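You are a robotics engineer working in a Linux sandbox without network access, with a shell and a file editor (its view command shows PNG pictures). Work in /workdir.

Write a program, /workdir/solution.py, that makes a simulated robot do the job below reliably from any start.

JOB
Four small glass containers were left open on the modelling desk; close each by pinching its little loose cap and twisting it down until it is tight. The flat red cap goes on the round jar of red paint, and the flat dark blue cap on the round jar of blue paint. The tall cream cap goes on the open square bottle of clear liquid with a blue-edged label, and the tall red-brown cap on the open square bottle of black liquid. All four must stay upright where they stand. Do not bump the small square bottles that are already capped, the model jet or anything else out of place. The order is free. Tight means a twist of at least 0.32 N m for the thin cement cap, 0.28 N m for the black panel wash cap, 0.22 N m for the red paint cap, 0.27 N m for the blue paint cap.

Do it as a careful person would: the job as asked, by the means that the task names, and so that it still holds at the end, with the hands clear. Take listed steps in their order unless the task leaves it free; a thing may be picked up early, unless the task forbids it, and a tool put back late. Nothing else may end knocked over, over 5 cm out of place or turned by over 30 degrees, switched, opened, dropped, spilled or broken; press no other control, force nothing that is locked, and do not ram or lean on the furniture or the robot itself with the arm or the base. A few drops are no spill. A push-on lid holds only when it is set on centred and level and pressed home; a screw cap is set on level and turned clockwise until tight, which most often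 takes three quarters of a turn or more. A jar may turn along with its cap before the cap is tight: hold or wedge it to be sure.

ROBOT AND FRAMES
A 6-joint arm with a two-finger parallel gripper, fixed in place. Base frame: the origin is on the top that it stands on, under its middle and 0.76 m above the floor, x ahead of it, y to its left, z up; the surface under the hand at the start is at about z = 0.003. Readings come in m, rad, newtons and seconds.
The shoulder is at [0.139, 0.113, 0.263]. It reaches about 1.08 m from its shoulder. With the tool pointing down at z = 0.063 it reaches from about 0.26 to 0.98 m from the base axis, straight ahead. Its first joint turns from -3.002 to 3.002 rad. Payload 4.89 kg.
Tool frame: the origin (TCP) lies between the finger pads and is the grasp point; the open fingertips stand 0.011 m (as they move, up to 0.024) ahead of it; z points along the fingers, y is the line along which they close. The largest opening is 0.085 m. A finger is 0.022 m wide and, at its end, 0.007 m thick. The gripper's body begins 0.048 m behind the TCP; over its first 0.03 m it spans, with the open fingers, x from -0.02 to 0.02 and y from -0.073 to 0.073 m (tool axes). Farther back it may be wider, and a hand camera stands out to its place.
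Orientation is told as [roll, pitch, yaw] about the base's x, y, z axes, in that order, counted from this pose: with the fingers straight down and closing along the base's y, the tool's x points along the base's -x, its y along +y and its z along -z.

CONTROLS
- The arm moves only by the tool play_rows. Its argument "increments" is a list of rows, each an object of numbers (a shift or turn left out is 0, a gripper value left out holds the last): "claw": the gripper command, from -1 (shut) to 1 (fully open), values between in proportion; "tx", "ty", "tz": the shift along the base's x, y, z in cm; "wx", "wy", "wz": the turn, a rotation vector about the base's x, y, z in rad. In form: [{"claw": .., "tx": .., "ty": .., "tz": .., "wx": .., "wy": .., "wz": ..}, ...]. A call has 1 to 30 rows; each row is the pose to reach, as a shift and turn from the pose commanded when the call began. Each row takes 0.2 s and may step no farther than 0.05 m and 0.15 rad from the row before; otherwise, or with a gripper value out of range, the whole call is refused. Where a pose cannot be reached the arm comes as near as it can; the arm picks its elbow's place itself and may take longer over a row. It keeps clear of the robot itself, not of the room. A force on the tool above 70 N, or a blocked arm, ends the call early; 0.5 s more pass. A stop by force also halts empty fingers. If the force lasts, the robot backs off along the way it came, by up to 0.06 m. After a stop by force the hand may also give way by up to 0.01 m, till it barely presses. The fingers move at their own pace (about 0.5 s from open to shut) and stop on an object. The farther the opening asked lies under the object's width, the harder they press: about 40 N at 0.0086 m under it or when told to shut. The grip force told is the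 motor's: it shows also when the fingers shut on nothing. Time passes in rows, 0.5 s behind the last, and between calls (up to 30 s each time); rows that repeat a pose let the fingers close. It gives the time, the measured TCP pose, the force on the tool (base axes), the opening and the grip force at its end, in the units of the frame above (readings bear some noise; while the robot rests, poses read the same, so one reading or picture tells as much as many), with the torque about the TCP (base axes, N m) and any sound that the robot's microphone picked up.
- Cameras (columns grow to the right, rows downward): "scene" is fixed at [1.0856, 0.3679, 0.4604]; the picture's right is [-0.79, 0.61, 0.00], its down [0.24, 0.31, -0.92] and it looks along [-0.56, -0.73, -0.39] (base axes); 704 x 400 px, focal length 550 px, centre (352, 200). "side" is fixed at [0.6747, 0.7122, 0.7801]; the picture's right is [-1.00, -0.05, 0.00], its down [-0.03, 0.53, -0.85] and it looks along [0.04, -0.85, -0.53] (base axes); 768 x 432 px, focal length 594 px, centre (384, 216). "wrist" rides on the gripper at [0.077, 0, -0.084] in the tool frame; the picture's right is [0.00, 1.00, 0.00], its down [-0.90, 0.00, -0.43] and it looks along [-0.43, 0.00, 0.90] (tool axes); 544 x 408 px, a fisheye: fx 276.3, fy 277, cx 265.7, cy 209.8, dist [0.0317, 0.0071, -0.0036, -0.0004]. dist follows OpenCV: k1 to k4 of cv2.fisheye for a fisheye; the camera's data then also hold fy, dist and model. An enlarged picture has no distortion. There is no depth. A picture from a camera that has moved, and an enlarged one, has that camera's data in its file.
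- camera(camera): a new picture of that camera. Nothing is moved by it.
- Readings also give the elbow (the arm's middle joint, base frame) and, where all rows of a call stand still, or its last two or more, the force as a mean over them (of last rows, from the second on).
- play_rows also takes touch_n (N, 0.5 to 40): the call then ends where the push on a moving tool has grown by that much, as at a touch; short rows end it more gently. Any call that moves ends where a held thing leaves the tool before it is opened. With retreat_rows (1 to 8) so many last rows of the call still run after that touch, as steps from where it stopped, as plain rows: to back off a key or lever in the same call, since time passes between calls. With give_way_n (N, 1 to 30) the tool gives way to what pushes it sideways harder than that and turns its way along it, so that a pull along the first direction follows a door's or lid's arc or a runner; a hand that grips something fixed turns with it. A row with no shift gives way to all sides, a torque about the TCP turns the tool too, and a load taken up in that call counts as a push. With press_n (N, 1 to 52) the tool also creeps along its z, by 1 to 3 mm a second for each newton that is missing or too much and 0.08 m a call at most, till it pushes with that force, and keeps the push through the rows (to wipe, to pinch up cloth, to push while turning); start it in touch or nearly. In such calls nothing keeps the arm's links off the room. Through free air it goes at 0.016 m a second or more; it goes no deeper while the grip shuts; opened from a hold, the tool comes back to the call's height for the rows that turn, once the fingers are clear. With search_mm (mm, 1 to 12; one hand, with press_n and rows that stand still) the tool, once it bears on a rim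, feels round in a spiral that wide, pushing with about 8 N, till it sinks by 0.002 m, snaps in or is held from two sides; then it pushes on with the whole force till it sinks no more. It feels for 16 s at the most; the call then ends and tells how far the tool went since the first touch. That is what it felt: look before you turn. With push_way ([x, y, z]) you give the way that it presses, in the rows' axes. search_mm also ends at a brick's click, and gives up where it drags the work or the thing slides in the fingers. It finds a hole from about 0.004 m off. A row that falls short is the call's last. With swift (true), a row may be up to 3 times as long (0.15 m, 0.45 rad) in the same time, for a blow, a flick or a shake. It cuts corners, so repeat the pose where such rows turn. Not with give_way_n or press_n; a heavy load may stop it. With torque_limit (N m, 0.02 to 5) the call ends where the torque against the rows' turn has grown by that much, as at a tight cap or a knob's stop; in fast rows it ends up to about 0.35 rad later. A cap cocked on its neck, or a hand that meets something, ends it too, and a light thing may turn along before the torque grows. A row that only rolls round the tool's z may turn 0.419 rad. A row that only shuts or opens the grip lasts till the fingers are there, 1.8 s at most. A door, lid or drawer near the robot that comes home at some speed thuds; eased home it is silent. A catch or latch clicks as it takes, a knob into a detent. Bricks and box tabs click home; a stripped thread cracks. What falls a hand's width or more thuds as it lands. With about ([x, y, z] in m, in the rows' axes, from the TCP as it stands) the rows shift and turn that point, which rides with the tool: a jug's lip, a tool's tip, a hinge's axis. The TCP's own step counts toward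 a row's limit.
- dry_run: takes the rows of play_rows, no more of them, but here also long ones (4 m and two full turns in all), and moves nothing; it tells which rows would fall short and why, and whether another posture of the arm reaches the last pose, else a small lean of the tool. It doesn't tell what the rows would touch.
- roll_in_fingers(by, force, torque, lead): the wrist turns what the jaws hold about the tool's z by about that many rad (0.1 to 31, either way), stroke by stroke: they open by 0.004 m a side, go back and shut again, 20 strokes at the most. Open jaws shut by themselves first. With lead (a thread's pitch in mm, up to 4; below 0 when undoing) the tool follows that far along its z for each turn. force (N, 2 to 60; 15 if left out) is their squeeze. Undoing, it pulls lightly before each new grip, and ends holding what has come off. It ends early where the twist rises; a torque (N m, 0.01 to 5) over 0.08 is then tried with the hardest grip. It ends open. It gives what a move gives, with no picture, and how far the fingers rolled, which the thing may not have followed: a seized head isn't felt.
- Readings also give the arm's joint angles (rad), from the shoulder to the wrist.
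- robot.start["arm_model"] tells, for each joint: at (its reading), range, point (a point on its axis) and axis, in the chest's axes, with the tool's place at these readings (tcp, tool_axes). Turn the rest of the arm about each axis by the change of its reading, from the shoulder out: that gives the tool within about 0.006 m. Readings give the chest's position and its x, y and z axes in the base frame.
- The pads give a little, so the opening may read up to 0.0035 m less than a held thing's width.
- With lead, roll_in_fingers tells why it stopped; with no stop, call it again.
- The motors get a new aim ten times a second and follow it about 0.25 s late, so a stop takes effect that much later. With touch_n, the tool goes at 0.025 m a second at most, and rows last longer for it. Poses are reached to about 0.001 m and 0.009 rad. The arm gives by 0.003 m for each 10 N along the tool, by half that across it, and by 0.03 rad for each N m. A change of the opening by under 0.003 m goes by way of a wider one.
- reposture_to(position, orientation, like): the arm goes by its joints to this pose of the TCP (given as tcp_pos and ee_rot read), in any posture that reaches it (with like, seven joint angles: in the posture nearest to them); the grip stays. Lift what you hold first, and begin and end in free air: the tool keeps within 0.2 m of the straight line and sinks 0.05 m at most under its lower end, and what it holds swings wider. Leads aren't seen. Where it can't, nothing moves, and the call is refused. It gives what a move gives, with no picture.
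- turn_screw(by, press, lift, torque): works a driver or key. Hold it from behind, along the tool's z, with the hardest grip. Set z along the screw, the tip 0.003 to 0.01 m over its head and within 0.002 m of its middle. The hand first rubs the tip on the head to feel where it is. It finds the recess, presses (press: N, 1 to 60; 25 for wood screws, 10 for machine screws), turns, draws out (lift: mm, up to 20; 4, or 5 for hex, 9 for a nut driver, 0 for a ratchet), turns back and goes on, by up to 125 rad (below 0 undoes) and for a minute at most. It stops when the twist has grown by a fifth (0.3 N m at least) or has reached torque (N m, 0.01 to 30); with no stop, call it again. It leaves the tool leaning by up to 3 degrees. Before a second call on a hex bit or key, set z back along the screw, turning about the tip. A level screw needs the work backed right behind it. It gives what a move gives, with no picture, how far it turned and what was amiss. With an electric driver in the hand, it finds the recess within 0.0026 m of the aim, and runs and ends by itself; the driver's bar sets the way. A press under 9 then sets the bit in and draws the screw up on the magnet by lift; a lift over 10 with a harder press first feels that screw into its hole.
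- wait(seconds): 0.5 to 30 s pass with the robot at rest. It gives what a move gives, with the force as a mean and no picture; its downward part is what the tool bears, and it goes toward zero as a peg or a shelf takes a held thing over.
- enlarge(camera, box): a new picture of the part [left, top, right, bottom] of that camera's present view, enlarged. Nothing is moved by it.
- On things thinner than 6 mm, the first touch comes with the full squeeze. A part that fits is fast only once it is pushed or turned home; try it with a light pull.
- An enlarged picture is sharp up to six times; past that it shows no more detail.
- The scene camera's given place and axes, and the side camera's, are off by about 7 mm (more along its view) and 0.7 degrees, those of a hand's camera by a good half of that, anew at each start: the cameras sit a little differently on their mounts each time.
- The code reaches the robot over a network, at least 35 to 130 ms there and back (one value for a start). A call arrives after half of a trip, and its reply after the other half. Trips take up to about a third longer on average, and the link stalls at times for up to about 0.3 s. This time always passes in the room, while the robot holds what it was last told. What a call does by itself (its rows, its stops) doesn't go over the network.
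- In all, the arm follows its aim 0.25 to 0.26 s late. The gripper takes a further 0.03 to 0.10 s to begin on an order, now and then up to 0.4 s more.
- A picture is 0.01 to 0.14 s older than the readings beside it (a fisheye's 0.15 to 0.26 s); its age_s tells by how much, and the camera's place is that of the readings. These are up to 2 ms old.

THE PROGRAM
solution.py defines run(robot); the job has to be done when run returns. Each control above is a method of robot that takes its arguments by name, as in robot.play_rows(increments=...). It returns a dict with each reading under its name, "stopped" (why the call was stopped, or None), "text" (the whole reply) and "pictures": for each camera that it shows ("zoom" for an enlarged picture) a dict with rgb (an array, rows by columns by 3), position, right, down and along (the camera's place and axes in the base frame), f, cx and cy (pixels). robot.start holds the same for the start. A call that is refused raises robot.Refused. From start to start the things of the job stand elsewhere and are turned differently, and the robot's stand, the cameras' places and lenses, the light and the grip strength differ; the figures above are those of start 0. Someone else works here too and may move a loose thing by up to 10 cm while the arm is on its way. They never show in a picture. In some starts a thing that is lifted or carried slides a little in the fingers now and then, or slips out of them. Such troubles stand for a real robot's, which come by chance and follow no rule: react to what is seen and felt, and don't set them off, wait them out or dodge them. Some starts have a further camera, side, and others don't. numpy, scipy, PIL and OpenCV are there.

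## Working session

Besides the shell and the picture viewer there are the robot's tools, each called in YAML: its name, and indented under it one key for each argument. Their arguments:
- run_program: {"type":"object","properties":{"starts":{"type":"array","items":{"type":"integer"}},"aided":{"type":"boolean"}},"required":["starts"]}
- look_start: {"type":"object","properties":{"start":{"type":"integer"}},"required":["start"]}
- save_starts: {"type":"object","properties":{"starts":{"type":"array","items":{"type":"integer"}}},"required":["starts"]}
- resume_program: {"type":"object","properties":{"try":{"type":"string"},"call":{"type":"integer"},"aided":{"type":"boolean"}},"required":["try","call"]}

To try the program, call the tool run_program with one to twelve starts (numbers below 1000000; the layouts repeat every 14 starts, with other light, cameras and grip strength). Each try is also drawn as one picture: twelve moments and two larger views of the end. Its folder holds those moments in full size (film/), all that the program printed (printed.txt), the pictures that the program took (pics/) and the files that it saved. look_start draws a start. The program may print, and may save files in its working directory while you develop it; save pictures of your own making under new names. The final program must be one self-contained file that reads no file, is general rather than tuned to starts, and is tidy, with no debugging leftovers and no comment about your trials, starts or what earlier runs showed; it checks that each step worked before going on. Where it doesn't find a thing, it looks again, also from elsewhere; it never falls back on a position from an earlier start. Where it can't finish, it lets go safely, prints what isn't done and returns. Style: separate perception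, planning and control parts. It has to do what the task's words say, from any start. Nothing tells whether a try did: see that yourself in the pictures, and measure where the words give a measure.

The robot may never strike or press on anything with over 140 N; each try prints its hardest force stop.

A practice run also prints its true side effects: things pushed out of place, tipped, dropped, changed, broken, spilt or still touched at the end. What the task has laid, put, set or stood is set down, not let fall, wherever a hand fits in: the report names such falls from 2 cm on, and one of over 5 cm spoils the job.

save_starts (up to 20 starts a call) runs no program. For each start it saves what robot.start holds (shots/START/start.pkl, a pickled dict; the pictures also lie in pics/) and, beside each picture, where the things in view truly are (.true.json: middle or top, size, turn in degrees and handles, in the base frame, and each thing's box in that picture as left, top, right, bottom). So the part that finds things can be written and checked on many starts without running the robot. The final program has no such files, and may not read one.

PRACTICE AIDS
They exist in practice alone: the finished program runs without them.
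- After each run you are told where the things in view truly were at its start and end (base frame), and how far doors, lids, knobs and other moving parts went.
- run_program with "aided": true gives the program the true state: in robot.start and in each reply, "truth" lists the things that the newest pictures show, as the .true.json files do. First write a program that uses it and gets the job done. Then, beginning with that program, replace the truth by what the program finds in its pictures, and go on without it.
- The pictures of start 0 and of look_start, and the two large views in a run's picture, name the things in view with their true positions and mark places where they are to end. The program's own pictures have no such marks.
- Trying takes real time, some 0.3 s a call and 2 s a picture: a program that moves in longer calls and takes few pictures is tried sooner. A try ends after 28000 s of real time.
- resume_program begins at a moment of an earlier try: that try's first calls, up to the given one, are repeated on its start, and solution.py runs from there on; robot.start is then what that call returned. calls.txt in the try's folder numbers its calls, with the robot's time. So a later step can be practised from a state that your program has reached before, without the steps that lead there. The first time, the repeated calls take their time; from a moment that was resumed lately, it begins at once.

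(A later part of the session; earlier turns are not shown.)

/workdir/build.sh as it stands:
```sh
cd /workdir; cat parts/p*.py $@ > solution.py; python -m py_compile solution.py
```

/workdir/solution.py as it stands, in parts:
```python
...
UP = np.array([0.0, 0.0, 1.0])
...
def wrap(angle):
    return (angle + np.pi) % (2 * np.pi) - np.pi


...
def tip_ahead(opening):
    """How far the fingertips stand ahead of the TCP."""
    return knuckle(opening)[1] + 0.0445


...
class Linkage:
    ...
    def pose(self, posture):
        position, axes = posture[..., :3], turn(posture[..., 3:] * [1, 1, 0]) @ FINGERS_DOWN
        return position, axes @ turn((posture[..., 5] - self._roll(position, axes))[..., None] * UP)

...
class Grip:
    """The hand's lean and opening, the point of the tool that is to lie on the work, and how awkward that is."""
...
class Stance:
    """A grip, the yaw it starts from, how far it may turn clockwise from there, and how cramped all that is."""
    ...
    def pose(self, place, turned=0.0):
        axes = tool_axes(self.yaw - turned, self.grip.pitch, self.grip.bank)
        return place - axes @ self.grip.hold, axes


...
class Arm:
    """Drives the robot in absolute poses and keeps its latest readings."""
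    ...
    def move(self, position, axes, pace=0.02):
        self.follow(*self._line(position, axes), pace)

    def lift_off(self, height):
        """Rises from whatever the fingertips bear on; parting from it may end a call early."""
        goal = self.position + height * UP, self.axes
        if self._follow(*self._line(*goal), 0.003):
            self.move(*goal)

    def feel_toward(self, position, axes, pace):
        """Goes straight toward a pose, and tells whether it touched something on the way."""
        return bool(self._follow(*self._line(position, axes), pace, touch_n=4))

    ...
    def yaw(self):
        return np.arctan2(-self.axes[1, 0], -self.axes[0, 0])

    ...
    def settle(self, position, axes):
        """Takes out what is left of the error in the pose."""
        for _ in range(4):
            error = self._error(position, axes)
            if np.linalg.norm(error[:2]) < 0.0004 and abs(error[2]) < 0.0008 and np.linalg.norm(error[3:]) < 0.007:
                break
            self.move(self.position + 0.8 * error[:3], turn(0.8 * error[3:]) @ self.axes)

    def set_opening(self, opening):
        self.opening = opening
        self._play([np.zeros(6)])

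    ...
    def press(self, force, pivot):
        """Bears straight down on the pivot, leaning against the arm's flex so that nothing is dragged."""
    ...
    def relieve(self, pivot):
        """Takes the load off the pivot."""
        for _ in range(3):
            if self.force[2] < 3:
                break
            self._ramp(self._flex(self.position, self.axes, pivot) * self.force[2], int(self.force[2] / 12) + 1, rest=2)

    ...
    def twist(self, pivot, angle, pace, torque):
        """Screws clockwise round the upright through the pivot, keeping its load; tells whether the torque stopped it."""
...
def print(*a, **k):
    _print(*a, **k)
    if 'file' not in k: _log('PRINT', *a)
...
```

```bash
cd /workdir && sed -n 290,570p parts/p8_task.py
```

```text
    def __init__(self, hand, job):
        self.hand, self.arm, self.scout = hand, hand.arm, hand.scout
        self.job, self.cap, self.container, self.places = job, job.cap, job.container, hand.scout.places
        self.carried = None
        self.home = None

    def _turnings(self, grips):
        scout = self.scout
        return turning_stances(scout.obstacles, scout.points(self.cap, self.container), self.job, self.places[self.container], grips)

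    def pick_stance(self):
        if not self.scout.has_found(self.job):
            return None
        return plan_pick(self.scout.obstacles, self.scout.points(self.cap), self.places[self.cap], self._turnings(pinches(self.cap)))

    def _pick(self):
        hand, foot, stance = self.hand, self.places[self.cap], self.pick_stance()
        hand.open_round(self.cap)
        hand.hover(stance, foot, self.cap)
        hand.descend(stance, foot)
        self.carried = hand.pinch(self.cap, foot, stance.grip)
        self.home = foot
        self.scout.note(self.cap, None)
        hand.rise()

    def _engages(self, stance):
        """Gives the pinched cap a first twist; one that stalls is turned back, since it may not be over the neck."""
        hand, arm, grip = self.hand, self.arm, stance.grip
        arm.press(PINCH_PRESS, hand.held_point(grip))
        stalled = arm.twist(hand.held_point(grip), min(stance.sweep, FIRST_TWIST), SLOW_TWIST, 0.75 * SEAT_TORQUE)
        if stalled:
            arm.press(SEATING_PRESS, hand.held_point(grip))
            arm.twist(hand.held_point(grip), -max(hand.turned(stance), 0.02), SLOW_TWIST, 2 * SEAT_TORQUE)
        arm.relieve(hand.held_point(grip))
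        return not stalled

    def _work_in(self, stance, touched):
        """Works the pinched cap, which has just touched the neck, over it and into the thread."""
        hand, arm, rim = self.hand, self.arm, self.places[self.container][2] + self.container.height
        arm.press(SEATING_PRESS, touched)
        if hand.held_point(stance.grip)[2] > max(touched[2] - 0.0028, rim - 0.0022):
            arm.feel_for_hole()
        if not self._engages(stance):
            arm.feel_for_hole()
            self._engages(stance)

    def _start_thread(self, stance):
        """Lowers the carried cap on the neck and starts it there; it is then never lifted off, lest the container come along.

        A touch below the seat means that the cap has slid up between the fingers, whose tips must not bear on the container.
        """
        hand, foot = self.hand, self.places[self.container]
        seat = self.job.seat(foot)
        touched = hand.touch_down(stance, seat - 0.014 * UP)
        self.carried = None
        self.scout.note(self.cap, at_height(touched, foot[2] + self.container.height))
        if touched[2] > seat[2]:
            self._work_in(stance, touched)
        hand.open_round(self.cap)
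        hand.rise()
        self.scout.locate(self.cap)
        if not self.scout.is_capped(self.job):
            raise Setback(f"the {self.cap.name} does not sit on the neck")

    def _set_on(self):
        """Brings the carried cap over the neck, looking to the last whether the container is still there, and starts it."""
        hand = self.hand
        stance, = self._turnings([self.carried])
        rim = self.places[self.container] + self.container.height * UP
        hand.hover(stance, rim, self.container)
        if not hand.pinching(self.cap):
            raise Setback(f"the {self.cap.name} has slipped out")
        hand.descend(stance, rim + 0.018 * UP)
        if self.scout.glance(self.container, 0.004) is None:
            hand.rise()
            self.scout.insist_on(self.container)
            hand.hover(stance, rim)
        hand.descend(stance, rim + 0.011 * UP)
        self._start_thread(stance)

    def _straddle(self):
        """Brings the open fingers down round the cap on its container, and returns the stance to turn it in."""
        hand, foot = self.hand, self.places[self.cap]
        self.scout.check_round(self.job)
        stance = cheapest(self._turnings(pinches(self.cap)))
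        hand.open_round(self.cap)
        hand.hover(stance, foot, self.cap)
        hand.descend(stance, foot)
        return stance

    def _set_right(self):
        """Eases a cap that lies on the rim over to the middle, and starts it anew."""
        hand, stance, foot = self.hand, self._straddle(), self.places[self.cap]
        self.carried = hand.pinch(self.cap, foot, stance.grip)
        stance = replace(stance, grip=self.carried)
        self.arm.lift_off(0.003)
        self.arm.settle(*stance.pose(at_height(self.places[self.container], foot[2] + 0.003)))
        self._start_thread(stance)

    def _stroke(self, stance, sweep, pace, place):
        """Pinches the cap, twists it and lets go of it over its place; tells whether the twist stalled."""
        hand, arm, foot = self.hand, self.arm, self.places[self.cap]
        grip = hand.pinch(self.cap, foot, stance.grip)
        arm.press(PINCH_PRESS, hand.held_point(grip))
        stalled = arm.twist(hand.held_point(grip), sweep, pace, SEAT_TORQUE)
        arm.relieve(hand.held_point(grip))
        hand.slide_over(grip, place)
        self.scout.note(self.cap, at_height(hand.held_point(grip), max(foot[2] - THREAD_LEAD * hand.turned(stance), place[2])))
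        hand.open_round(self.cap)
        return stalled

    def _screw_down(self):
        """Twists the cap on the neck, stroke by stroke, till it stalls twice running."""
        hand, arm, stance = self.hand, self.arm, self._straddle()
        seat = self.job.seat(self.places[self.container])
        stalls, turn_left = 0, (self.places[self.cap][2] - seat[2] + SEAT_TOLERANCE) / THREAD_LEAD
        while True:
            sweep, pace = (SWEEPS[0], SLOW_TWIST) if stalls else (stance.sweep, BRISK_TWIST)
            stalls = stalls + 1 if self._stroke(stance, sweep, pace, seat) else 0
            turned, foot = hand.turned(stance), self.places[self.cap]
            turn_left -= max(turned, 0.1)
            if stalls > 1 or turn_left < 0:
                break
            arm.follow(*stance.pose(foot, np.linspace(turned, 0, 150)))
            arm.settle(*stance.pose(foot))
        hand.rise()
        self.scout.locate(self.cap)

    def _bear_and_twist(self, stance, torque):
        """Pins the container to the desk through its cap and twists; tells whether the torque was felt."""
        hand, arm = self.hand, self.arm
        top = self.job.seat(self.places[self.container]) + self.cap.height * UP
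        hand.hover(stance, top)
        hand.descend(stance, top + (self.job.overlap + 0.002) * UP)
        pivot = hand.touch_down(stance, top - 0.005 * UP)
        if pivot[2] > top[2] + SEAT_TOLERANCE:
            raise Setback(f"the {self.cap.name} is not screwed down")
        felt = False
        with suppress(Setback):
            arm.press(FINGERTIP_PRESS, pivot)
            felt = arm.twist(pivot, stance.sweep, BRISK_TWIST, torque)
        arm.relieve(pivot)
        hand.rise(0.005)
        self.scout.note(self.cap, self.scout.confirm(self.cap, 0.008))
        return felt

    def _tighten(self):
        """Twists till the torque is felt: once with a wide margin, or twice where the container's footing leaves little."""
        scout, job, foot = self.scout, self.job, self.places[self.cap]
        stance = plan_press(scout.obstacles, scout.points(self.cap, self.container), foot + self.cap.height * UP)
        self.arm.set_opening(0.0)
        proofs = 0
        for margin in [min(0.08, DESK_FRICTION * FINGERTIP_PRESS * self.container.radius - job.torque)] + [0.015] * 6:
            if self._bear_and_twist(stance, job.torque + margin):
                proofs += 2 if margin > 0.05 else 1
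            if np.linalg.norm(self.places[self.cap] - foot) > 0.015:
                raise Setback(f"the {self.container.name} is not where it stood")
            if proofs > 1:
                return
        raise Setback(f"the {self.container.name} turns along with its cap")

    def _get_clear(self):
        """Leaves the work after a setback; a cap that is still carried stays in the hand."""
        hand = self.hand
        if self.carried and not hand.pinching(self.cap):
            self.carried = None
            self.scout.note(self.cap, at_height(self.arm.position, self.scout.mat[2]))
        if hand.low and not self.carried and hand.pinching(self.cap):
            self.arm.relieve(self.arm.position)
            hand.open_round(self.cap)
        hand.rise(0.012 if self.carried else 0.002)

    def _lay_down(self, position, axes):
        """Sinks toward a pose till the carried cap rests on something, and lets go of it there."""
        hand, arm = self.hand, self.arm
        hand.low = True
        arm.feel_toward(position, axes, 0.003)
        hand.open_round(self.cap)
        self.scout.note(self.cap, hand.held_point(self.carried))
        self.carried = None
        hand.rise()

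    def _put_back(self):
        """Sets a cap that is still carried down where it was taken from the desk."""
        if self.carried:
            near = within_reach(self.scout.points(), self.home, self.home[2])
            stance = best_stance(self.scout.obstacles, near, self.home, self.carried)
            self.hand.hover(stance, self.home)
            self._lay_down(*stance.pose(self.home - 0.008 * UP))

    def _let_go(self):
        """Frees the hand: a cap that can't be put back is set down where it is."""
        for _ in range(3):
            with suppress(Setback):
                self._get_clear()
                self._put_back()
                return
        if self.carried:
            self._lay_down(at_height(self.arm.position, self.scout.mat[2]), self.arm.axes)

    def look(self):
        """Finds the cap, unless it is in the hand, and the container, unless the cap hides it."""
        if not self.carried:
            self.scout.locate(self.cap)
        if not self.scout.is_covered(self.job):
            self.scout.locate(self.container)

    def close(self):
        """Does the job, starting again after setbacks; returns None, or what stood in the way."""
        troubles = []
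        for attempt in range(ATTEMPTS):
            try:
                self._get_clear()
                if attempt % 3 == 2:
                    self._put_back()
                if attempt or not self.scout.has_found(self.job):
                    self.look()
                if self.carried or not self.scout.is_covered(self.job):
                    if not self.carried:
                        self._pick()
                    self._set_on()
                elif not self.scout.is_capped(self.job):
                    self._set_right()
                self._screw_down()
                self._tighten()
                return None
            except Setback as setback:
                troubles.append(str(setback))
                print(f"{self.container.name}: {setback}")
                if troubles.count(troubles[-1]) > 2:
                    break
        self._let_go()
        return troubles[-1]


def persist(step):
    """Takes a step, and after a setback twice more."""
    for _ in range(2):
        try:
            return step()
        except Setback as setback:
            print(f"Trying again: {setback}")
    return step()


def close_all(troubles):
    """Does the jobs that are still open, the most cramped first, and notes what stood in the way of each."""
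    cappers = [capper for capper, trouble in troubles.items() if trouble]
    for capper in cappers:
        with suppress(Setback):
            capper.look()
    stances = {capper: capper.pick_stance() for capper in cappers}
    for capper in sorted(cappers, key=lambda capper: -stances[capper].cost if stances[capper] else 0):
        troubles[capper] = capper.close()


def run(robot):
    scout = Scout(Arm(robot))
    hand = Hand(scout)
    troubles = {Capper(hand, job): "not reached" for job in JOBS}
    try:
        persist(scout.survey)
        close_all(troubles)
        if any(troubles.values()):
            persist(scout.survey_again)
            close_all(troubles)
        scout.face(scout.mat, 0.37, scout.lamp[2], 0.0, 0.03)
    except Setback as setback:
        print(f"Giving up: {setback}")
    for capper, trouble in troubles.items():
        print(f"{capper.container.name}: " + (f"not done ({trouble})" if trouble else "closed and tight"))
```

```bash
cd /workdir && ls runs/040_start114 && cat dev/trace.py | head -80 && cut -c1-200 runs/040_start114/trace.txt | head -70
```

```text
calls.txt
cloud.npy
film
film.png
pics
printed.txt
solution.py
trace.txt


# ---- dev tracing ----
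import time as _time, inspect as _inspect, pickle as _pickle
np.set_printoptions(precision=1, suppress=True, linewidth=200)
_T = {}
_state = {'t': 0, 'n': 0}
class _Spy:
    def __init__(s, r): s.r = r; s.start = r.start; s.Refused = r.Refused
    def __getattr__(s, n):
        def call(**k):
            rep = getattr(s.r, n)(**k); _state['n'] += 1; _state['t'] = rep.get('time', _state['t']); _state['rep'] = rep
            for t in rep.get('truth', []) or []:
                o = _T.get(t['name'])
                if o and np.linalg.norm(np.subtract(o['centre'], t['centre'])) > 0.006 and t['name'] in [j.container.name for j in JOBS]: _log('TRUE MOVE', t['name'], o['centre'], t['centre'])
                if o and 'lamp' in t['name'] and np.linalg.norm(np.subtract(o['centre'], t['centre'])) > 0.0005: _log('LAMP MOVE', t['name'], o['centre'], t['centre'], rep.get('tcp_pos'))
                _T[t['name']] = t
            for l in rep['text'].split('\n'):
                if 'hardest press' in l and l != _state.get('hard'): _state['hard'] = l; _log('HARD', l[:120], rep.get('tcp_pos'))
                if 'sound' in l or 'heard' in l or 'micro' in l: _log('SOUND', l)
            return rep
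        return call
def _log(*a):
    with open('trace.txt', 'a') as f: print('[%d %.0f]' % (_state['n'], _state['t']), *a, file=f)
def _err(kind, foot):
    t = _T.get(kind.name)
    return None if t is None or foot is None else (foot - at_height(t['centre'], t['foot_top_z'][0])) * 1000
def _wrap(cls, name, after):
    f = getattr(cls, name) if cls else globals()[name]
    def g(*a, **k):
        r = f(*a, **k)
        try: after(r, *a)
        except Exception as e: _log('HOOK ERROR', name, repr(e))
        return r
    if cls: setattr(cls, name, g)
    else: globals()[name] = g
_st = lambda s: s and 'yaw %.0f pitch %.0f bank %.0f sweep %.0f hold %s cost %.2f' % (*np.degrees([s.yaw, s.grip.pitch, s.grip.bank, s.sweep]), s.grip.hold * 1000, s.cost)
def _caller():
    return [f.function for f in _inspect.stack(0)[2:7] if f.function not in ('g', '<lambda>', '_ramp', '_play', '_after_play')][:2]
def _after_play(r, s, *a):
    w = _caller()
    if r or w[0] in ('press', 'twist', 'feel_for_hole', 'set_opening'):
        _log('   ', w[0], 'p', s.position * 1000, 'roll %.0f' % np.degrees(s.posture()[5]), 'F', s.force, 'w', s.width, (r or '')[:50])
    if w[0] == 'feel_for_hole': _log(_state['rep']['text'][:300])
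_wrap(Arm, '_play', _after_play)
_plan_route = plan_route
def plan_route(ob, a, b):
    r = _plan_route(ob, a, b)
    try:
        if r is None: _log('NO ROUTE', a * 1000, b * 1000)
        else:
            P = along_route(r, 100)[0]; room = ob.of_posture(P); k = room.argmin()
            c, rad, _ = ob.linkage.balls(*ob.linkage.pose(P)); d = ob.lamp.query(c)[0] - rad; i, j = np.unravel_index(d.argmin(), d.shape)
            if room[k] < 0.015 or _state.get('all'): _log('route', len(r), 'room %.1f at %d/%d' % (room[k] * 1000, k, len(P)), 'lamp %.1f ball %d at %d' % (d.min() * 1000, j, i), (r * 1000).round().astype(int).tolist())
    except Exception as e: _log('HOOK ERROR route', repr(e))
    return r
_wrap(None, 'find_lamp', lambda r, v, *a: _log('find_lamp', len(v), None if r is None else r * 1000))
_wrap(Scout, '_view_lamp', lambda r, s: _log('lamp', s.lamp * 1000, 'mat', s.mat * 1000, len(r)))
def _after_survey(r, s):
    _log('survey', len(s.views), 'lamp', s.lamp * 1000, 'wall', s.wall * 1000, 'mount', s.eye.correction * 1000, 'level', s.mat[2], len(s.cloud)); np.save('cloud.npy', s.cloud.astype(np.float32))
_wrap(Scout, 'survey', _after_survey)
_wrap(None, 'fit_in_space', lambda r, v, k, near: _log('fit', k.name, len(v), r[0] * 1000, 'match %.2f' % r[1], 'err', _err(k, r[0])))
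_wrap(None, 'fit_on_level', lambda r, v, k, near: len(v) == 1 and _log('glance', k.name, (r[0] - near) * 1000, 'match %.2f' % r[1], 'err', _err(k, near)))
_wrap(Hand, 'descend', lambda r, s, st, place: _log('down', _st(st)))
_wrap(Scout, 'note', lambda r, s, k, foot: [_log('  gap %.1f' % (s._gap(j) * 1000), foot * 1000) for j in JOBS if j.cap is k and s.is_covered(j)])
_wrap(None, 'identify', lambda r, *a: r is None and _log('  rejected'))
_wrap(Hand, 'touch_down', lambda r, s, st, place: _log('  touch', r * 1000, 'above aim %.1f' % ((r - place)[2] * 1000)))
_wrap(Capper, '_engages', lambda r, s, st: _log('  engages', r))
_wrap(Hand, 'slide_over', lambda r, s, g, place: _log('  slid', (s.held_point(g) - place) * 1000))
def _true(s, tag):
    c, k = _T.get(s.cap.name), _T.get(s.container.name)
    tn = lambda t: [v for n, v in t.items() if 'turn' in n or 'yaw' in n][:1]
    if c and k: _log('TRUE', tag, s.cap.name, 'cap z', np.array(c['foot_top_z']) * 1000, tn(c), 'container', np.array(k['centre']) * 1000, tn(k))
for _n in ('_pick', '_set_on', '_screw_down', '_bear_and_twist'):
    _wrap(Capper, _n, lambda r, s, *a, n=_n: (_state.__setitem__('capper', s), _true(s, n + ' %s %s' % (r, a[1:]))))
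def _held(r, s, *a):
    c = _state.get('capper')
    if c and c.carried and c.cap.name in _T:
        s.arm.call('camera', camera='wrist'); t = _T[c.cap.name]
        foot = s.arm.position + s.arm.axes @ c.carried.hold
[0 0] find_lamp 3 [ 387.  -191.  6292.2]
[1 6]     set_opening p [ 447.  -467.   257.6] roll -63 F [0.7 0.5 0.4] w 0.0205 
[1 6] route 2 room 8.5 at 0/100 lamp 50.3 ball 27 at 0 [[447, -467, 258, 0, 0, -1101], [608, -176, 446, -64, 898, 2838]]
[6 12] find_lamp 6 [ 393.  -194.  6292.2]
[10 21] find_lamp 6 [ 393.  -194.  6292.2]
[10 21] lamp [ 393.  -194.  6292.2] mat [ 670. -160.    0.] 2
[69 103] survey 28 lamp [ 393.  -191.  6277.2] wall [   6. 1000.    0.  573.] mount [ 0.4  4.  -5.5  2.3 -6.9  1.7] level 0.004690137552247287 124088
[75 146] fit red paint cap 3 [800.  -39.6   5.8] match 0.81 err None
[81 186] fit red paint jar 3 [ 782.3 -383.5    3.4] match 0.74 err None
[87 203] fit blue paint cap 3 [ 850.2 -219.4    4.9] match 0.72 err None
[93 218] fit blue paint jar 3 [ 890.3 -329.5    3.2] match 0.74 err None
[99 234] fit black panel wash cap 3 [ 870.7 -119.7    5.2] match 0.71 err None
[105 251] fit black panel wash 3 [ 735.4 -449.3    3.2] match 0.72 err None
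[111 267] fit thin cement cap 3 [ 711.4 -518.6    0.9] match 0.83 err None
[117 283] fit thin cement 3 [ 831.3 -458.4    4.2] match 0.61 err None
[118 306]     set_opening p [ 840.9 -417.5  143.7] roll -114 F [-0.8 -0.2  0. ] w 0.0351 
[120 310] glance thin cement cap [0.4 0.4 0. ] match 0.68 err None
[121 314] down yaw 325 pitch -12 bank 0 sweep 0 hold [ 3.5  0.  40.6] cost 1.96
[122 315]     set_opening p [ 707.2 -515.7   41.3] roll -13 F [ 0.5  0.4 -0.1] w 0.0267 
[128 321] glance thin cement [ 0.2 -0.   0. ] match 0.49 err None
[130 326] down yaw 325 pitch -12 bank 0 sweep 60 hold [ 3.3 -0.  40.6] cost 0.81
[131 326] glance thin cement [0.1 0.4 0. ] match 0.46 err None
[132 327] down yaw 325 pitch -12 bank 0 sweep 60 hold [ 3.3 -0.  40.6] cost 0.81
[133 330]     _follow p [ 827.6 -455.2   90.1] roll -4 F [0.  0.3 0.6] w 0.0267 stopped in row 13: the force on the tool changed b
[133 330]   touch [ 832.  -458.3   49.7] above aim 19.5
[133 330]   gap 10.0 [ 832.  -458.3   54.2]
[134 332]     press p [ 827.7 -455.2   90. ] roll -5 F [ 0.9 -0.5  7.9] w 0.0267 
[135 333]     press p [ 827.7 -455.2   90. ] roll -5 F [-0.2 -0.2 10. ] w 0.0267 
[136 335]     press p [ 827.8 -455.3   90. ] roll -5 F [-0.6  1.9 21. ] w 0.0267 
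[137 336]     press p [ 827.7 -455.2   90. ] roll -5 F [ 2.9 -1.7 20.2] w 0.0267 
[138 338]     press p [ 827.8 -455.3   90. ] roll -5 F [-0.7  2.8 21. ] w 0.0267 
[139 339]     press p [ 827.8 -455.3   90. ] roll -5 F [-2.7  0.6 23.7] w 0.0267 
[140 340]     press p [ 827.7 -455.2   90. ] roll -5 F [-0.1 -0.7 23.3] w 0.0267 
[141 345]     twist p [ 830.8 -453.    89.6] roll 37 F [ 1.2  0.8 23.6] w 0.0267 
[142 346]   engages True
[143 348]     set_opening p [ 829.7 -452.9   88.7] roll 37 F [ 0.1 -0.2  0.6] w 0.035 
[151 362] fit thin cement cap 3 [ 831.2 -457.6   49.3] match 0.46 err None
[151 362]   gap 5.1 [ 831.2 -457.6   49.3]
[153 365] glance red paint jar [-0.3  0.4  0. ] match 0.68 err None
[155 367] glance blue paint jar [-0.3  0.5  0. ] match 0.68 err None
[157 369] glance black panel wash [-0.6  0.2  0. ] match 0.61 err None
[158 372]     set_opening p [ 744.9 -412.4  164.4] roll -118 F [-0.2  0.8  0.2] w 0.035 
[163 379] glance thin cement cap [0.2 0.6 0. ] match 0.45 err None
[168 387] down yaw 325 pitch -8 bank 0 sweep 60 hold [ 1.5  0.  34.9] cost 0.76
[169 388]     set_opening p [ 827.9 -455.8   84.3] roll -4 F [-0.7 -1.   0.8] w 0.0267 
[170 390]     press p [ 828.4 -456.3   84.5] roll -4 F [-4.8  0.7 19.8] w 0.0267 
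[171 392]     press p [ 828.2 -456.3   84.4] roll -4 F [-1.3  1.6 23.6] w 0.0267 
[172 395]     twist p [ 832.1 -454.6   83.7] roll 57 F [ 1.8  0.8 21.3] w 0.0267 
[173 396]   slid [-0.4 -0.8  4.6]
[173 396]   gap 4.4 [ 830.9 -458.4   48.6]
[174 397]     set_opening p [ 831.2 -454.6   82.8] roll 58 F [-0.1  0.2 -0.1] w 0.0346 
[177 402]     set_opening p [ 828.3 -456.5   83. ] roll -5 F [ 0.2 -0.1  0.7] w 0.0269 
[178 404]     press p [ 828.3 -456.5   82.9] roll -5 F [-0.7 -0.8 18.8] w 0.0269 
[179 405]     press p [ 828.3 -456.6   82.9] roll -5 F [-1.2  1.9 23.2] w 0.0269 
[180 408]     twist p [ 831.6 -455.1   82.1] roll 57 F [-2.   2.  22.6] w 0.0269 
[181 410]   slid [ 0.1 -0.7  3.6]
[181 410]   gap 3.7 [ 831.3 -458.3   47.9]
[182 411]     set_opening p [ 831.6 -455.    82.1] roll 57 F [-0.6  0.4  0.8] w 0.0347 
[188 418]     set_opening p [ 828.3 -457.    83. ] roll -4 F [ 0.1 -0.8 -0.3] w 0.0268 
[189 420]     press p [ 828.2 -457.1   82.9] roll -5 F [-1.   1.9 22. ] w 0.0268 
[190 423]     twist p [ 831.  -455.9   82.4] roll 57 F [-1.4  1.8 21. ] w 0.0268 
[192 426]   slid [-0.1 -0.2  3.1]
[192 426]   gap 3.0 [ 831.1 -457.8   47.2]
[193 427]     set_opening p [ 831.4 -454.4   81.7] roll 57 F [ 0.   0.2 -0.2] w 0.0356 
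[199 434]     set_opening p [ 827.7 -455.8   82.5] roll -5 F [ 0.6 -0.2  0.7] w 0.0267 
[200 436]     press p [ 827.9 -455.8   82.4] roll -5 F [-4.3  1.3 21.6] w 0.0267 
[201 438]     press p [ 827.8 -455.8   82.4] roll -5 F [-1.1  2.8 20.9] w 0.0267 
[202 439]     press p [ 827.8 -455.8   82.4] roll -5 F [-2.5  0.  23.5] w 0.0267 
[203 441]     press p [ 827.8 -455.7   82.4] roll -5 F [ 0.9  0.  21.6] w 0.0267 
[204 444]     twist p [ 831.4 -454.    81.7] roll 57 F [ 1.7 -2.4 20.2] w 0.0267 
```

```bash
cd /workdir && grep -n "blue paint cap\|red paint cap" runs/040_start114/trace.txt | cut -c1-160 | head -30; awk -F'[][ ]' '$2>=335 && $2<=420' runs/040_start114/trace.txt | cut -c1-170 | head -70
```

```text
8:[75 146] fit red paint cap 3 [800.  -39.6   5.8] match 0.81 err None
10:[87 203] fit blue paint cap 3 [ 850.2 -219.4    4.9] match 0.72 err None
128:[289 585] glance blue paint cap [1.6 0.3 0. ] match 0.60 err None
144:[317 634] fit blue paint cap 3 [ 890.  -327.3   39.4] match 0.67 err None
149:[329 652] glance blue paint cap [0.2 0.7 0. ] match 0.55 err None
182:[377 736] fit blue paint cap 3 [ 890.2 -327.2   35.9] match 0.69 err None
191:[392 761] glance blue paint cap [ 0.8 -0.8  0. ] match 0.56 err None
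199:[403 780] glance blue paint cap [-0.1  0.3  0. ] match 0.56 err None
202:[407 804] glance red paint cap [-0.5  0.5  0. ] match 0.60 err None
219:[444 877] fit red paint cap 3 [ 781.6 -382.2   38.4] match 0.73 err None
221:[446 880] glance blue paint cap [-0.1  1.6  0. ] match 0.63 err None
225:[456 893] glance red paint cap [1.2 0.6 0. ] match 0.59 err None
254:[497 969] fit red paint cap 3 [ 781.9 -381.3   35.4] match 0.71 err None
265:[516 1002] glance red paint cap [ 0.4 -0.   0. ] match 0.57 err None
288:[567 1098] glance red paint cap [-2.7 -1.1  0. ] match 0.63 err None
[335 663]     press p [ 887.5 -329.2   67.9] roll -67 F [-0.1  0.  22.8] w 0.0304 
[336 668]     twist p [ 890.2 -324.9   66.1] roll 66 F [ 0.3  0.3 22.6] w 0.0304 
[337 669]   slid [-0.4 -0.3  1.6]
[337 669]   gap 1.7 [ 889.6 -327.6   37.9]
[338 670]     set_opening p [ 889.8 -324.1   66.1] roll 67 F [ 0.2 -0.3 -0.3] w 0.039 
[344 680]     set_opening p [ 887.  -329.    65.8] roll -67 F [0.2 0.1 0.6] w 0.0303 
[345 682]     press p [ 887.3 -329.    65.6] roll -67 F [-1.4 -0.4 19.2] w 0.0303 
[346 683]     press p [ 887.1 -328.8   65.5] roll -67 F [-2.   0.3 25. ] w 0.0303 
[347 684]     press p [ 886.9 -328.9   65.5] roll -67 F [ 1.5 -0.1 22. ] w 0.0303 
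[348 690]     twist p [ 889.6 -324.2   64.1] roll 67 F [ 1.6 -0.3 20.4] w 0.0303 
[350 692]   slid [-0.4  0.1  0.8]
[350 692]   gap 0.2 [ 889.6 -327.2   36.4]
[351 694]     set_opening p [ 889.9 -324.2   65. ] roll 67 F [0.6 0.3 0.3] w 0.0393 
[355 701]     set_opening p [ 887.1 -328.5   64.4] roll -67 F [0.3 0.4 1. ] w 0.0305 
[356 703]     press p [ 887.  -328.7   64.2] roll -67 F [-1.   1.7 20.7] w 0.0305 
[357 704]     press p [ 886.8 -328.5   64.2] roll -67 F [ 0.1 -1.7 22.1] w 0.0305 
[358 707]     twist p [ 886.  -327.5   63.9] roll -22 F [-0.2 -0.9  3.6] w 0.0305 stopped in row 8: the torque grew by the amount as
[359 709]   slid [-0.6  0.3  0.5]
[359 709]   gap 0.0 [ 889.4 -327.    36.2]
[360 710]     set_opening p [ 886.5 -326.6   64.8] roll -22 F [ 0.  -0.6  0.8] w 0.0394 
[363 714]     set_opening p [ 886.7 -329.    64.3] roll -67 F [-0.2 -0.7  0.6] w 0.0305 
[364 716]     press p [ 886.7 -329.3   64.1] roll -67 F [-0.4  0.7 19.7] w 0.0305 
[365 717]     press p [ 886.9 -329.1   64.1] roll -67 F [-2.5  0.  21.8] w 0.0305 
[366 719]     press p [ 886.8 -329.    64.1] roll -67 F [ 0.1 -1.1 23.3] w 0.0305 
[367 720]     twist p [ 886.6 -329.5   64.2] roll -66 F [-0.1 -0.4  3.7] w 0.0305 stopped in row 2: the torque grew by the amount as
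[368 721]   slid [ 0.3 -0.5  0.6]
[368 721]   gap 0.0 [ 890.3 -327.8   36.2]
[369 722]     set_opening p [ 887.4 -329.7   65. ] roll -66 F [0.4 0.3 0.6] w 0.0393 
[377 736] fit blue paint cap 3 [ 890.2 -327.2   35.9] match 0.69 err None
[377 736]   gap -0.3 [ 890.2 -327.2   35.9]
[378 739]     set_opening p [ 853.4 -344.8  160. ] roll 122 F [ 0.1 -0.8  0. ] w 0.0002 
[384 748] down yaw 250 pitch 0 bank -2 sweep 20 hold [ 0.   0.  24.2] cost 1.10
[385 751]     _follow p [ 889.4 -326.9   72.8] roll 80 F [0.5 0.1 0.8] w 0.0002 stopped in row 11: the force on the tool changed b
[385 751]   touch [ 890.2 -327.2   48.6] above aim 4.4
[386 754]     press p [ 890.2 -326.9   71.5] roll 80 F [-2.5  1.2 54. ] w 0.0002 
[387 756]     press p [ 890.1 -326.9   71.4] roll 80 F [-2.2  0.7 61.3] w 0.0002 
[388 757]     twist p [ 891.1 -327.4   72.4] roll 91 F [-0.3  0.3  6.3] w 0.0002 stopped in row 3: the torque grew by the amount as
[392 761] glance blue paint cap [ 0.8 -0.8  0. ] match 0.56 err None
[392 761]   gap -0.3 [ 891.  -328.1   35.9]
[395 767] down yaw 250 pitch 0 bank -2 sweep 20 hold [ 0.   0.  24.2] cost 1.10
[396 770]     _follow p [ 890.8 -327.8   72.6] roll 80 F [-0.5  1.   0. ] w 0.0002 stopped in row 12: the force on the tool changed b
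[396 770]   touch [ 891.6 -328.1   48.4] above aim 4.2
[397 773]     press p [ 890.9 -328.    71.3] roll 80 F [-1.9 -0.4 53.5] w 0.0002 
[398 775]     press p [ 890.8 -328.    71.2] roll 80 F [ 0.1  0.6 61.9] w 0.0002 
[399 776]     twist p [ 891.2 -328.    72.1] roll 83 F [-0.7  0.1  7.7] w 0.0002 stopped in row 2: the torque grew by the amount as
[403 780] glance blue paint cap [-0.1  0.3  0. ] match 0.56 err None
[403 780]   gap -0.3 [ 890.9 -327.8   35.9]
[404 785]     set_opening p [ 889.1 -326.9  149.5] roll 83 F [ 0.4 -0.5  0. ] w 0.0387 
[407 804] glance red paint cap [-0.5  0.5  0. ] match 0.60 err None
[412 813] down yaw 110 pitch 0 bank 0 sweep 0 hold [ 0.   0.  26.7] cost 0.88
[413 814]     set_opening p [799.7 -39.9  32.5] roll -124 F [-0.4  0.6  0. ] w 0.0303 
```

```bash
cd /workdir && cat > dev/e40.py <<'EOF'


def run(robot):
    np.set_printoptions(precision=1, suppress=True)
    arm = Arm(robot)
    arm.opening = 0.039
    top = np.array([0.8898, -0.3274, 0.0509])
    arm.move(arm.position + 0.04 * UP, arm.axes)
    arm.set_opening(0.0)
    grip = Grip(0.0, np.radians(-2), 0.0, tip_ahead(0.0) * UP, 0)
    st = Stance(grip, np.radians(250), np.radians(20), 0)
    for force, limit in [(63, 0.02), (63, 0.03), (63, 0.045), (63, 0.07), (25, 0.02)]:
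        arm.move(*st.pose(top + 0.01 * UP)); arm.settle(*st.pose(top + 0.01 * UP))
        hit = arm.feel_toward(*st.pose(top - 0.008 * UP), 0.0015)
        pivot = arm.position + arm.axes @ grip.hold
        arm.press(force, pivot)
        y0 = arm.yaw(); f0 = arm.force.copy()
        felt = arm.twist(pivot, np.radians(20), 0.06, limit)
        rep = robot.wait(seconds=0.5)
        print(force, limit, 'touch', hit, pivot * 1000, f0, 'felt', felt, 'turned %.1f' % np.degrees(wrap(y0 - arm.yaw())), rep['ft_torque'], rep['force'])
        arm.relieve(pivot); arm.lift_off(0.006)
EOF
cat parts/p[0-7]*.py dev/e40.py > solution.py && python -m py_compile solution.py
```

```text
(no output)
```

resume_program:
  try: "040_start114"
  call: 338
  aided: true

```text
start 114: the program ran to its end; ended at 760 s after 61 calls; force stops 0; side effects: none; picture: runs/041_start114/film.png
truly, at the start (base frame, m): black panel wash middle [0.735, -0.45, 0.028], turned -29.0 degrees; thin cement middle [0.831, -0.459, 0.028], turned 71.0 degrees; red paint jar middle [0.782, -0.384, 0.024], turned 73.0 degrees; blue paint jar middle [0.89, -0.33, 0.024], turned 180.0 degrees; grey panel wash middle [0.6, -0.43, 0.028], turned -150.0 degrees; pipette middle [0.442, -0.469, 0.036], turned -92.0 degrees; pipette middle [0.449, -0.461, 0.036], turned -90.0 degrees; pipette middle [0.453, -0.481, 0.033], turned -89.0 degrees; pipette middle [0.444, -0.444, 0.039], turned 135.0 degrees; pipette middle [0.449, -0.443, 0.031], turned 107.0 degrees; pipette middle [0.442, -0.487, 0.029], turned -97.0 degrees; pipette middle [0.444, -0.472, 0.029], turned -96.0 degrees; pipette middle [0.445, -0.45, 0.027], turned -93.0 degrees; pipette middle [0.45, -0.466, 0.027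], turned -91.0 degrees; pipette middle [0.444, -0.457, 0.026], turned -93.0 degrees; paint stirrer middle [0.536, -0.528, 0.056], turned 180.0 degrees
truly, at the end (base frame, m): black panel wash middle [0.735, -0.45, 0.028], turned -29.0 degrees; thin cement middle [0.831, -0.456, 0.028], turned 73.0 degrees; red paint jar middle [0.782, -0.384, 0.024], turned 73.0 degrees; blue paint jar middle [0.892, -0.329, 0.024], turned 177.0 degrees; grey panel wash middle [0.6, -0.43, 0.028], turned -150.0 degrees; blue paint cap middle [0.892, -0.329, 0.044], turned 16.0 degrees; airbrush stand middle [0.967, -0.35, 0.039], turned -180.0 degrees; lid middle [0.938, -0.288, 0.016], turned 11.0 degrees; airbrush trigger middle [0.986, -0.347, 0.1], slid to -0.0 (shut 0.0, open 0.003); airbrush middle [1.004, -0.337, 0.089], turned -151.0 degrees; lid middle [0.966, -0.289, 0.016], turned 7.0 degrees; mixing cup middle [0.895, -0.423, 0.028], turned 180.0 degrees; grey oil tube middle [0.928, -0.236, 0.01], turned 11.0 degrees; lid middle [0.994, -0.284, 0.016], turned 4.0 degrees; black oil tube middle [0.959, -0.237, 0.01], turned 7.0 degrees; levelling thinner middle [0.978, -0.432, 0.087], turned -138.0 degrees
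truly, parts that move: desk lamp shade turns from 0 (shut) to 45 (open) degrees: 0 at the start, 0 to 0 on the way, 0 at the end; starboard tailplane turns from 0 (shut) to 16 (open) degrees: 0 at the start, 0 to 0 on the way, 0 at the end; port tailplane turns from 0 (shut) to 16 (open) degrees: 0 at the start, 0 to 0 on the way, 0 at the end; turntable plate turns from 0 (shut) to 360 (open) degrees: -0 at the start, -0 to -0 on the way, 0 at the end; speaker key slides from 0 (shut) to 2 (open) mm: -0 at the start, -0 to -0 on the way, -0 at the end; airbrush trigger slides from 0 (shut) to 3 (open) mm: -0 at the start, -0 to -0 on the way, -0 at the end
63 0.02 touch True [ 889.8 -326.6   50.5] [-1.7 -0.2 61.6] felt True turned 0.4 [0.04, 0.06, 0.01] [-0.4, 0.7, 7.2]
63 0.03 touch True [ 889.5 -327.7   50.5] [-0.6  0.2 62.7] felt True turned 1.4 [0.01, 0.0, -0.01] [-0.7, 0.3, 6.2]
63 0.045 touch True [ 889.9 -327.4   50.3] [-1.5  0.7 63. ] felt True turned 1.8 [0.02, 0.02, 0.02] [-0.6, 0.3, 7.7]
63 0.07 touch True [ 889.9 -327.1   50.1] [-1.2  0.8 61.4] felt False turned 19.7 [0.05, -0.04, 0.0] [0.6, 1.8, 62.7]
25 0.02 touch True [ 889.8 -327.3   50. ] [-1.2 -0.1 25.6] felt True turned 0.4 [-0.01, 0.0, -0.01] [-0.3, -0.1, 4.2]
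```

```bash
cd /workdir && sed -i 's/for force, limit in .*/for force, limit in [(10, 0.02), (10, 0.03), (10, 0.04), (25, 0.03), (25, 0.04), (25, 0.05), (63, 0.04), (63, 0.05), (63, 0.06)]:/; s/np.radians(20), 0.06, limit/np.radians(13), 0.06, limit/' dev/e40.py && cat parts/p[0-7]*.py dev/e40.py > solution.py && python -m py_compile solution.py
```

```text
(no output)
```

resume_program:
  try: "040_start114"
  call: 338
  aided: true

```text
start 114: the program ran to its end; ended at 818 s after 97 calls; force stops 0; side effects: none; picture: runs/042_start114/film.png
truly, at the start (base frame, m): black panel wash middle [0.735, -0.45, 0.028], turned -29.0 degrees; thin cement middle [0.831, -0.459, 0.028], turned 71.0 degrees; red paint jar middle [0.782, -0.384, 0.024], turned 73.0 degrees; blue paint jar middle [0.89, -0.33, 0.024], turned 180.0 degrees; grey panel wash middle [0.6, -0.43, 0.028], turned -150.0 degrees; pipette middle [0.442, -0.469, 0.036], turned -92.0 degrees; pipette middle [0.449, -0.461, 0.036], turned -90.0 degrees; pipette middle [0.453, -0.481, 0.033], turned -89.0 degrees; pipette middle [0.444, -0.444, 0.039], turned 135.0 degrees; pipette middle [0.449, -0.443, 0.031], turned 107.0 degrees; pipette middle [0.442, -0.487, 0.029], turned -97.0 degrees; pipette middle [0.444, -0.472, 0.029], turned -96.0 degrees; pipette middle [0.445, -0.45, 0.027], turned -93.0 degrees; pipette middle [0.45, -0.466, 0.027], turned -91.0 degrees; pipette middle [0.444, -0.457, 0.026], turned -93.0 degrees; paint stirrer middle [0.536, -0.528, 0.056], turned 180.0 degrees
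truly, at the end (base frame, m): black panel wash middle [0.735, -0.45, 0.028], turned -29.0 degrees; thin cement middle [0.831, -0.456, 0.028], turned 73.0 degrees; red paint jar middle [0.782, -0.384, 0.024], turned 73.0 degrees; blue paint jar middle [0.891, -0.328, 0.024], turned 176.0 degrees; grey panel wash middle [0.6, -0.43, 0.028], turned -150.0 degrees; blue paint cap middle [0.891, -0.328, 0.043], turned -29.0 degrees; airbrush stand middle [0.967, -0.35, 0.039], turned -180.0 degrees; lid middle [0.938, -0.288, 0.016], turned 11.0 degrees; airbrush trigger middle [0.986, -0.347, 0.1], slid to -0.0 (shut 0.0, open 0.003); airbrush middle [1.004, -0.337, 0.089], turned -151.0 degrees; lid middle [0.966, -0.289, 0.016], turned 7.0 degrees; mixing cup middle [0.895, -0.423, 0.028], turned 180.0 degrees; grey oil tube middle [0.928, -0.236, 0.01], turned 11.0 degrees; black oil tube middle [0.959, -0.237, 0.01], turned 7.0 degrees; lid middle [0.994, -0.284, 0.016], turned 4.0 degrees; levelling thinner middle [0.978, -0.432, 0.087], turned -138.0 degrees
truly, parts that move: airbrush trigger slides from 0 (shut) to 3 (open) mm: -0 at the start, -0 to -0 on the way, -0 at the end
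10 0.02 touch True [ 889.8 -326.6   50.5] [0.  0.6 9.8] felt True turned 0.4 [-0.01, 0.03, 0.0] [1.1, 0.6, 1.2]
10 0.03 touch True [ 889.9 -327.6   50.3] [0.9 0.5 8.5] felt True turned 2.1 [-0.01, 0.02, 0.0] [-1.0, 1.0, 0.7]
10 0.04 touch True [ 889.6 -327.5   50.3] [ 0.8 -0.2  8.1] felt False turned 12.5 [0.02, 0.01, -0.01] [-0.5, 1.8, 8.0]
25 0.03 touch True [ 889.9 -327.2   50.3] [-0.3 -0.6 25. ] felt True turned 1.0 [0.0, 0.01, 0.03] [-0.7, 1.3, 3.7]
25 0.04 touch True [ 890.1 -327.2   49.9] [-0.4  1.  24.5] felt False turned 12.8 [-0.06, -0.03, 0.01] [0.8, 0.1, 23.1]
25 0.05 touch True [ 890.9 -327.4   49.8] [ 0.4  0.8 23.7] felt False turned 12.8 [0.02, -0.01, -0.01] [0.3, -0.1, 23.3]
63 0.04 touch True [ 890.6 -327.7   49.8] [ 0.   0.2 61.2] felt True turned 3.0 [0.02, 0.01, 0.01] [-0.7, 0.2, 8.6]
63 0.05 touch True [ 889.7 -327.4   50. ] [-1.9  0.9 61.4] felt False turned 12.9 [0.03, -0.03, 0.0] [-0.6, 0.6, 62.5]
63 0.06 touch True [ 890.1 -327.2   49.5] [-2.1 -0.7 61.4] felt False turned 12.7 [-0.01, -0.01, 0.0] [0.1, 0.7, 61.5]
```

```bash
cd /workdir && sh build.sh dev/trace.py; for r in runs/037_start113 runs/040_start115; do grep -n -B5 -A3 "force on the tool \(was\|rose\|exceed\|above\|went\)\|above 70\|limit" $r/trace.txt | cut -c1-200 | head -24; echo ---; done; grep -h "twist p" runs/040_*/trace.txt | grep "w 0.000" | sed 's/.*w 0.000. //' | cut -c1-50 | sort | uniq -c
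```

```text
---
---
      3 
      6 stopped in row 2: the torque grew by the amount as
     16 stopped in row 3: the torque grew by the amount as
```

```bash
cd /workdir && for r in runs/037_start113 runs/040_start115; do grep -h "stopped\|HARD" $r/trace.txt | grep -v "torque grew\|force on the tool changed" | cut -c1-220 | head; cat $r/printed.txt | head; echo ---; done; grep -h -B1 "twist p" runs/040_*/trace.txt runs/037_*/trace.txt | grep "press p" | grep "w -\?0.00" | sed 's/.*F \[//; s/\].*//' | awk '{print int($3+0.5)}' | sort -n | uniq -c
```

```text
[454 859]     press p [ 700.3 -435.5   92.9] roll -44 F [-0.3  0.5  7.4] w 0.0 stopped in row 4: the force on the tool passed its
red paint jar: closed and tight
blue paint jar: closed and tight
black panel wash: closed and tight
thin cement: closed and tight
---
[281 615]     feel_for_hole p [ 759.2 -451.4   65.5] roll -42 F [-0.7 -1.   0.5] w 0.0305 stopped in row 5: it sank and bears again, or is h
[397 809]     feel_for_hole p [ 941.1 -112.6   64.8] roll -31 F [-1.2 -0.1  1.8] w 0.0307 stopped in row 5: it sank and bears again, or is h
[482 959]     press p [ 941.4 -112.9   72.2] roll -16 F [-0.4  0.   7. ] w 0.0001 stopped in row 4: the force on the tool passed its
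red paint jar: closed and tight
blue paint jar: closed and tight
black panel wash: closed and tight
thin cement: closed and tight
---
      7 61
     21 62
     14 63
      4 64
```

```bash
cd /workdir && for r in runs/037_start113 runs/040_start115; do grep -h -B5 -A8 "passed its" $r/trace.txt | cut -c1-150; echo ---; done; python - <<'EOF'
import glob,re
import numpy as np
first=[];second=[]
for f in glob.glob('runs/040_*/trace.txt')+glob.glob('runs/037_*/trace.txt'):
    L=open(f).read().split('\n')
    for i,l in enumerate(L):
        if 'touch [' in l and i+1<len(L) and 'press p' in L[i+1] and re.search(r'w -?0\.00|w -?0\.0 ',L[i+1]):
            seq=[]
            j=i+1
            while 'press p' in L[j]:
                seq.append(float(re.search(r'F \[(.*?)\]',L[j]).group(1).split()[2])); j+=1
            f0=float(re.search(r'F \[(.*?)\]',L[i-1]).group(1).split()[2])
            first.append((f0,seq))
a=np.array([(f0,s[0],s[-1],len(s)) for f0,s in first])
print(len(a)); print(np.percentile(a,[0,5,25,50,75,95,100],axis=0).round(1))
for f0,s in first:
    if max(s)>64.5 or len(s)>3: print(f0,s)
EOF
```

```text
[450 850] down yaw 0 pitch 0 bank 0 sweep 20 hold [ 0.   0.  24.2] cost 1.05
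[451 853]     _follow p [ 699.8 -434.9   92.9] roll -44 F [ 0.4 -0.4  1.4] w 0.0 stopped in row 11: the force on the tool changed b
[451 853]   touch [ 699.8 -434.9   68.7] above aim 6.0
[452 856]     press p [ 699.8 -435.    92.4] roll -44 F [-1.8  1.9 54.7] w 0.0 
[453 858]     press p [ 699.8 -435.    92.3] roll -44 F [-0.4  0.4 54.1] w 0.0 
[454 859]     press p [ 700.3 -435.5   92.9] roll -44 F [-0.3  0.5  7.4] w 0.0 stopped in row 4: the force on the tool passed its
[458 863] glance thin cement cap [-1.2  0.6  0. ] match 0.51 err None
[458 863]   gap 0.1 [ 698.7 -434.4   41.8]
[467 874] down yaw 0 pitch 0 bank 0 sweep 20 hold [ 0.   0.  24.2] cost 1.05
[468 877]     _follow p [ 699.2 -434.1   93.2] roll -44 F [-0.3  0.5  0.5] w 0.0 stopped in row 10: the force on the tool changed b
[468 877]   touch [ 699.2 -434.1   69. ] above aim 6.3
[469 880]     press p [ 699.  -434.3   92.3] roll -44 F [ 0.1  3.7 56.2] w 0.0 
[470 881]     press p [ 699.1 -434.2   92.1] roll -44 F [ 0.5  1.5 59.5] w 0.0 
[471 882]     press p [ 699.1 -434.1   92.3] roll -44 F [ 0.5  1.5 61.6] w 0.0 
---
[477 950]   touch [ 940.9 -112.9   48.4] above aim 5.7
[478 953]     press p [ 941.  -112.8   71.3] roll -16 F [-0.6  0.4 53.1] w 0.0001 
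[479 955]     press p [ 940.9 -113.1   71.2] roll -17 F [ 0.6  1.3 60.1] w 0.0001 
[480 956]     press p [ 940.8 -112.8   71.2] roll -16 F [ 0.7 -1.3 56.9] w 0.0001 
[481 958]     press p [ 940.8 -113.    71.2] roll -16 F [-0.1  0.4 65.7] w 0.0001 
[482 959]     press p [ 941.4 -112.9   72.2] roll -16 F [-0.4  0.   7. ] w 0.0001 stopped in row 4: the force on the tool passed its
[486 963] glance blue paint cap [0.3 0.3 0. ] match 0.57 err None
[486 963]   gap 0.8 [ 941.4 -112.9   35.5]
[491 971] down yaw 0 pitch 0 bank 0 sweep 20 hold [ 0.   0.  24.2] cost 1.05
[492 973]     _follow p [ 942.6 -112.7   72.7] roll -16 F [ 1.  -0.8  0.1] w 0.0001 stopped in row 10: the force on the tool changed b
[492 973]   touch [ 942.7 -112.7   48.5] above aim 5.8
[493 976]     press p [ 942.6 -112.9   71.7] roll -16 F [-0.9  1.  53.8] w 0.0001 
[494 978]     press p [ 942.7 -112.7   71.6] roll -16 F [-2.7 -0.3 61.2] w 0.0001 
[495 979]     press p [ 942.7 -112.6   71.4] roll -16 F [ 0.9 -0.4 63.1] w 0.0001 
---
87
[[-0.9 50.5  7.   2. ]
 [-0.2 51.1 61.1  2. ]
 [ 0.3 52.5 61.6  2. ]
 [ 0.7 53.7 62.1  3. ]
 [ 1.2 54.9 63.   3. ]
 [ 1.6 56.4 63.9  4. ]
 [ 2.2 62.9 64.8  5. ]]
0.4 [54.0, 61.8, 60.7, 63.0]
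0.9 [54.4, 59.7, 60.5, 62.2]
1.4 [52.5, 60.6, 60.9, 61.6]
0.2 [55.2, 59.8, 59.3, 63.6]
0.7 [55.4, 58.1, 60.6, 61.6]
1.5 [55.3, 59.8, 58.2, 63.0]
-0.1 [55.8, 58.2, 60.7, 60.6, 63.8]
0.7 [51.4, 64.8]
0.4 [53.1, 60.1, 56.9, 65.7, 7.0]
1.5 [55.4, 58.6, 60.8, 62.3]
0.6 [53.8, 62.6, 60.3, 62.6]
0.4 [55.7, 58.3, 60.2, 61.2]
0.5 [54.4, 60.5, 61.9, 62.2]
0.8 [55.2, 57.3, 60.8, 63.0]
-0.1 [56.4, 59.5, 60.6, 62.0]
0.6 [60.9, 53.2, 63.4, 61.4]
-0.9 [58.3, 58.4, 59.4, 62.0]
-0.1 [55.1, 61.3, 59.5, 62.6]
1.2 [62.9, 55.3, 55.4, 61.1]
0.6 [55.4, 57.0, 59.8, 62.1]
0.7 [55.4, 59.2, 61.0, 62.0]
0.5 [53.5, 61.7, 60.4, 62.1]
```

```bash
cd /workdir && grep -l "roll_in_fingers" dev/*.py runs/*/solution.py 2>/dev/null | head; grep -h "roll_in_fingers" runs/*/calls.txt | cut -c1-200 | head -20
```

```text
dev/e6.py
```

```bash
cd /workdir && cat dev/e6.py | cut -c1-200; ls runs | head -30; grep -il "roll" runs/00*/printed.txt | head; for d in runs/00[3-9]*; do echo $d; head -c 900 $d/printed.txt; echo; done 2>/dev/null | cut -c1-220 | head -70
```

```text
def run(robot):
    a = Arm(robot)
    def relieve():
        for k in range(3):
            if a.last['force'][2]<1.5: break
            a.rows([dict(tz=a.last['force'][2]*0.055)]*3,'relieve')
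    def regrip(z,w):
        relieve()
        a.grip(0.04)
        d=a.last['joint angles'][-1]+2.6; n=int(np.ceil(d/0.4))
        a.rows([dict(wz=d*i/n) for i in list(range(1,n+1))+[n]],'back')
        t=[t for t in a.cam('side')['truth'] if t['name']=='red paint cap'][0]['centre']
        R=Rz(a.last['ee_rot'][2])@R0
        if w>0:
            a.go([t[0],t[1],z+0.01],R=R); a.grip(w); a.go([t[0],t[1],z],R=R)
        else:
            a.go([t[0],t[1],z],R=R); a.grip(w)
    def ladder(F,lims,rate=0.05):
        for lim in lims:
            a.rows([dict()]*8,'press',press_n=F)
            rep=a.rows([dict(wz=-rate*i) for i in (1,2,3,4,5,6)],'turn lim %.2f'%lim, torque_limit=lim)
            truth_of(a,'red paint')
            if not rep['stopped']: break
    try:
        a.take(robot.wait(seconds=0.5),'wait')
        regrip(0.062,0)
        ladder(34,[0.12,0.14,0.16,0.18,0.2,0.22,0.24])
        regrip(0.062,0)
        rep=a.take(robot.roll_in_fingers(by=0.5,force=60,torque=0.25),'roll'); print(rep['text'].split('\n')[-3:])
        truth_of(a,'red paint')
        regrip(0.0745,0.016)
        ladder(50,[0.16,0.19,0.22,0.25,0.28,0.31,0.34])
        relieve()
        a.go(a.p+[0,0,0.05])
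    finally:
        a.save()
018_start0
018_start1
018_start2
018_start3
018_start4
018_start5
018_start6
019_start10
019_start11
019_start12
019_start13
019_start7
019_start8
019_start9
020_start10
020_start13
020_start4
022_start2
023_start0
023_start10
023_start13
023_start3
023_start4
023_start5
023_start6
023_start8
023_start9
024_start2
025_start2
026_start2
runs/00[3-9]*
grep: runs/00*/printed.txt: No such file or directory
```

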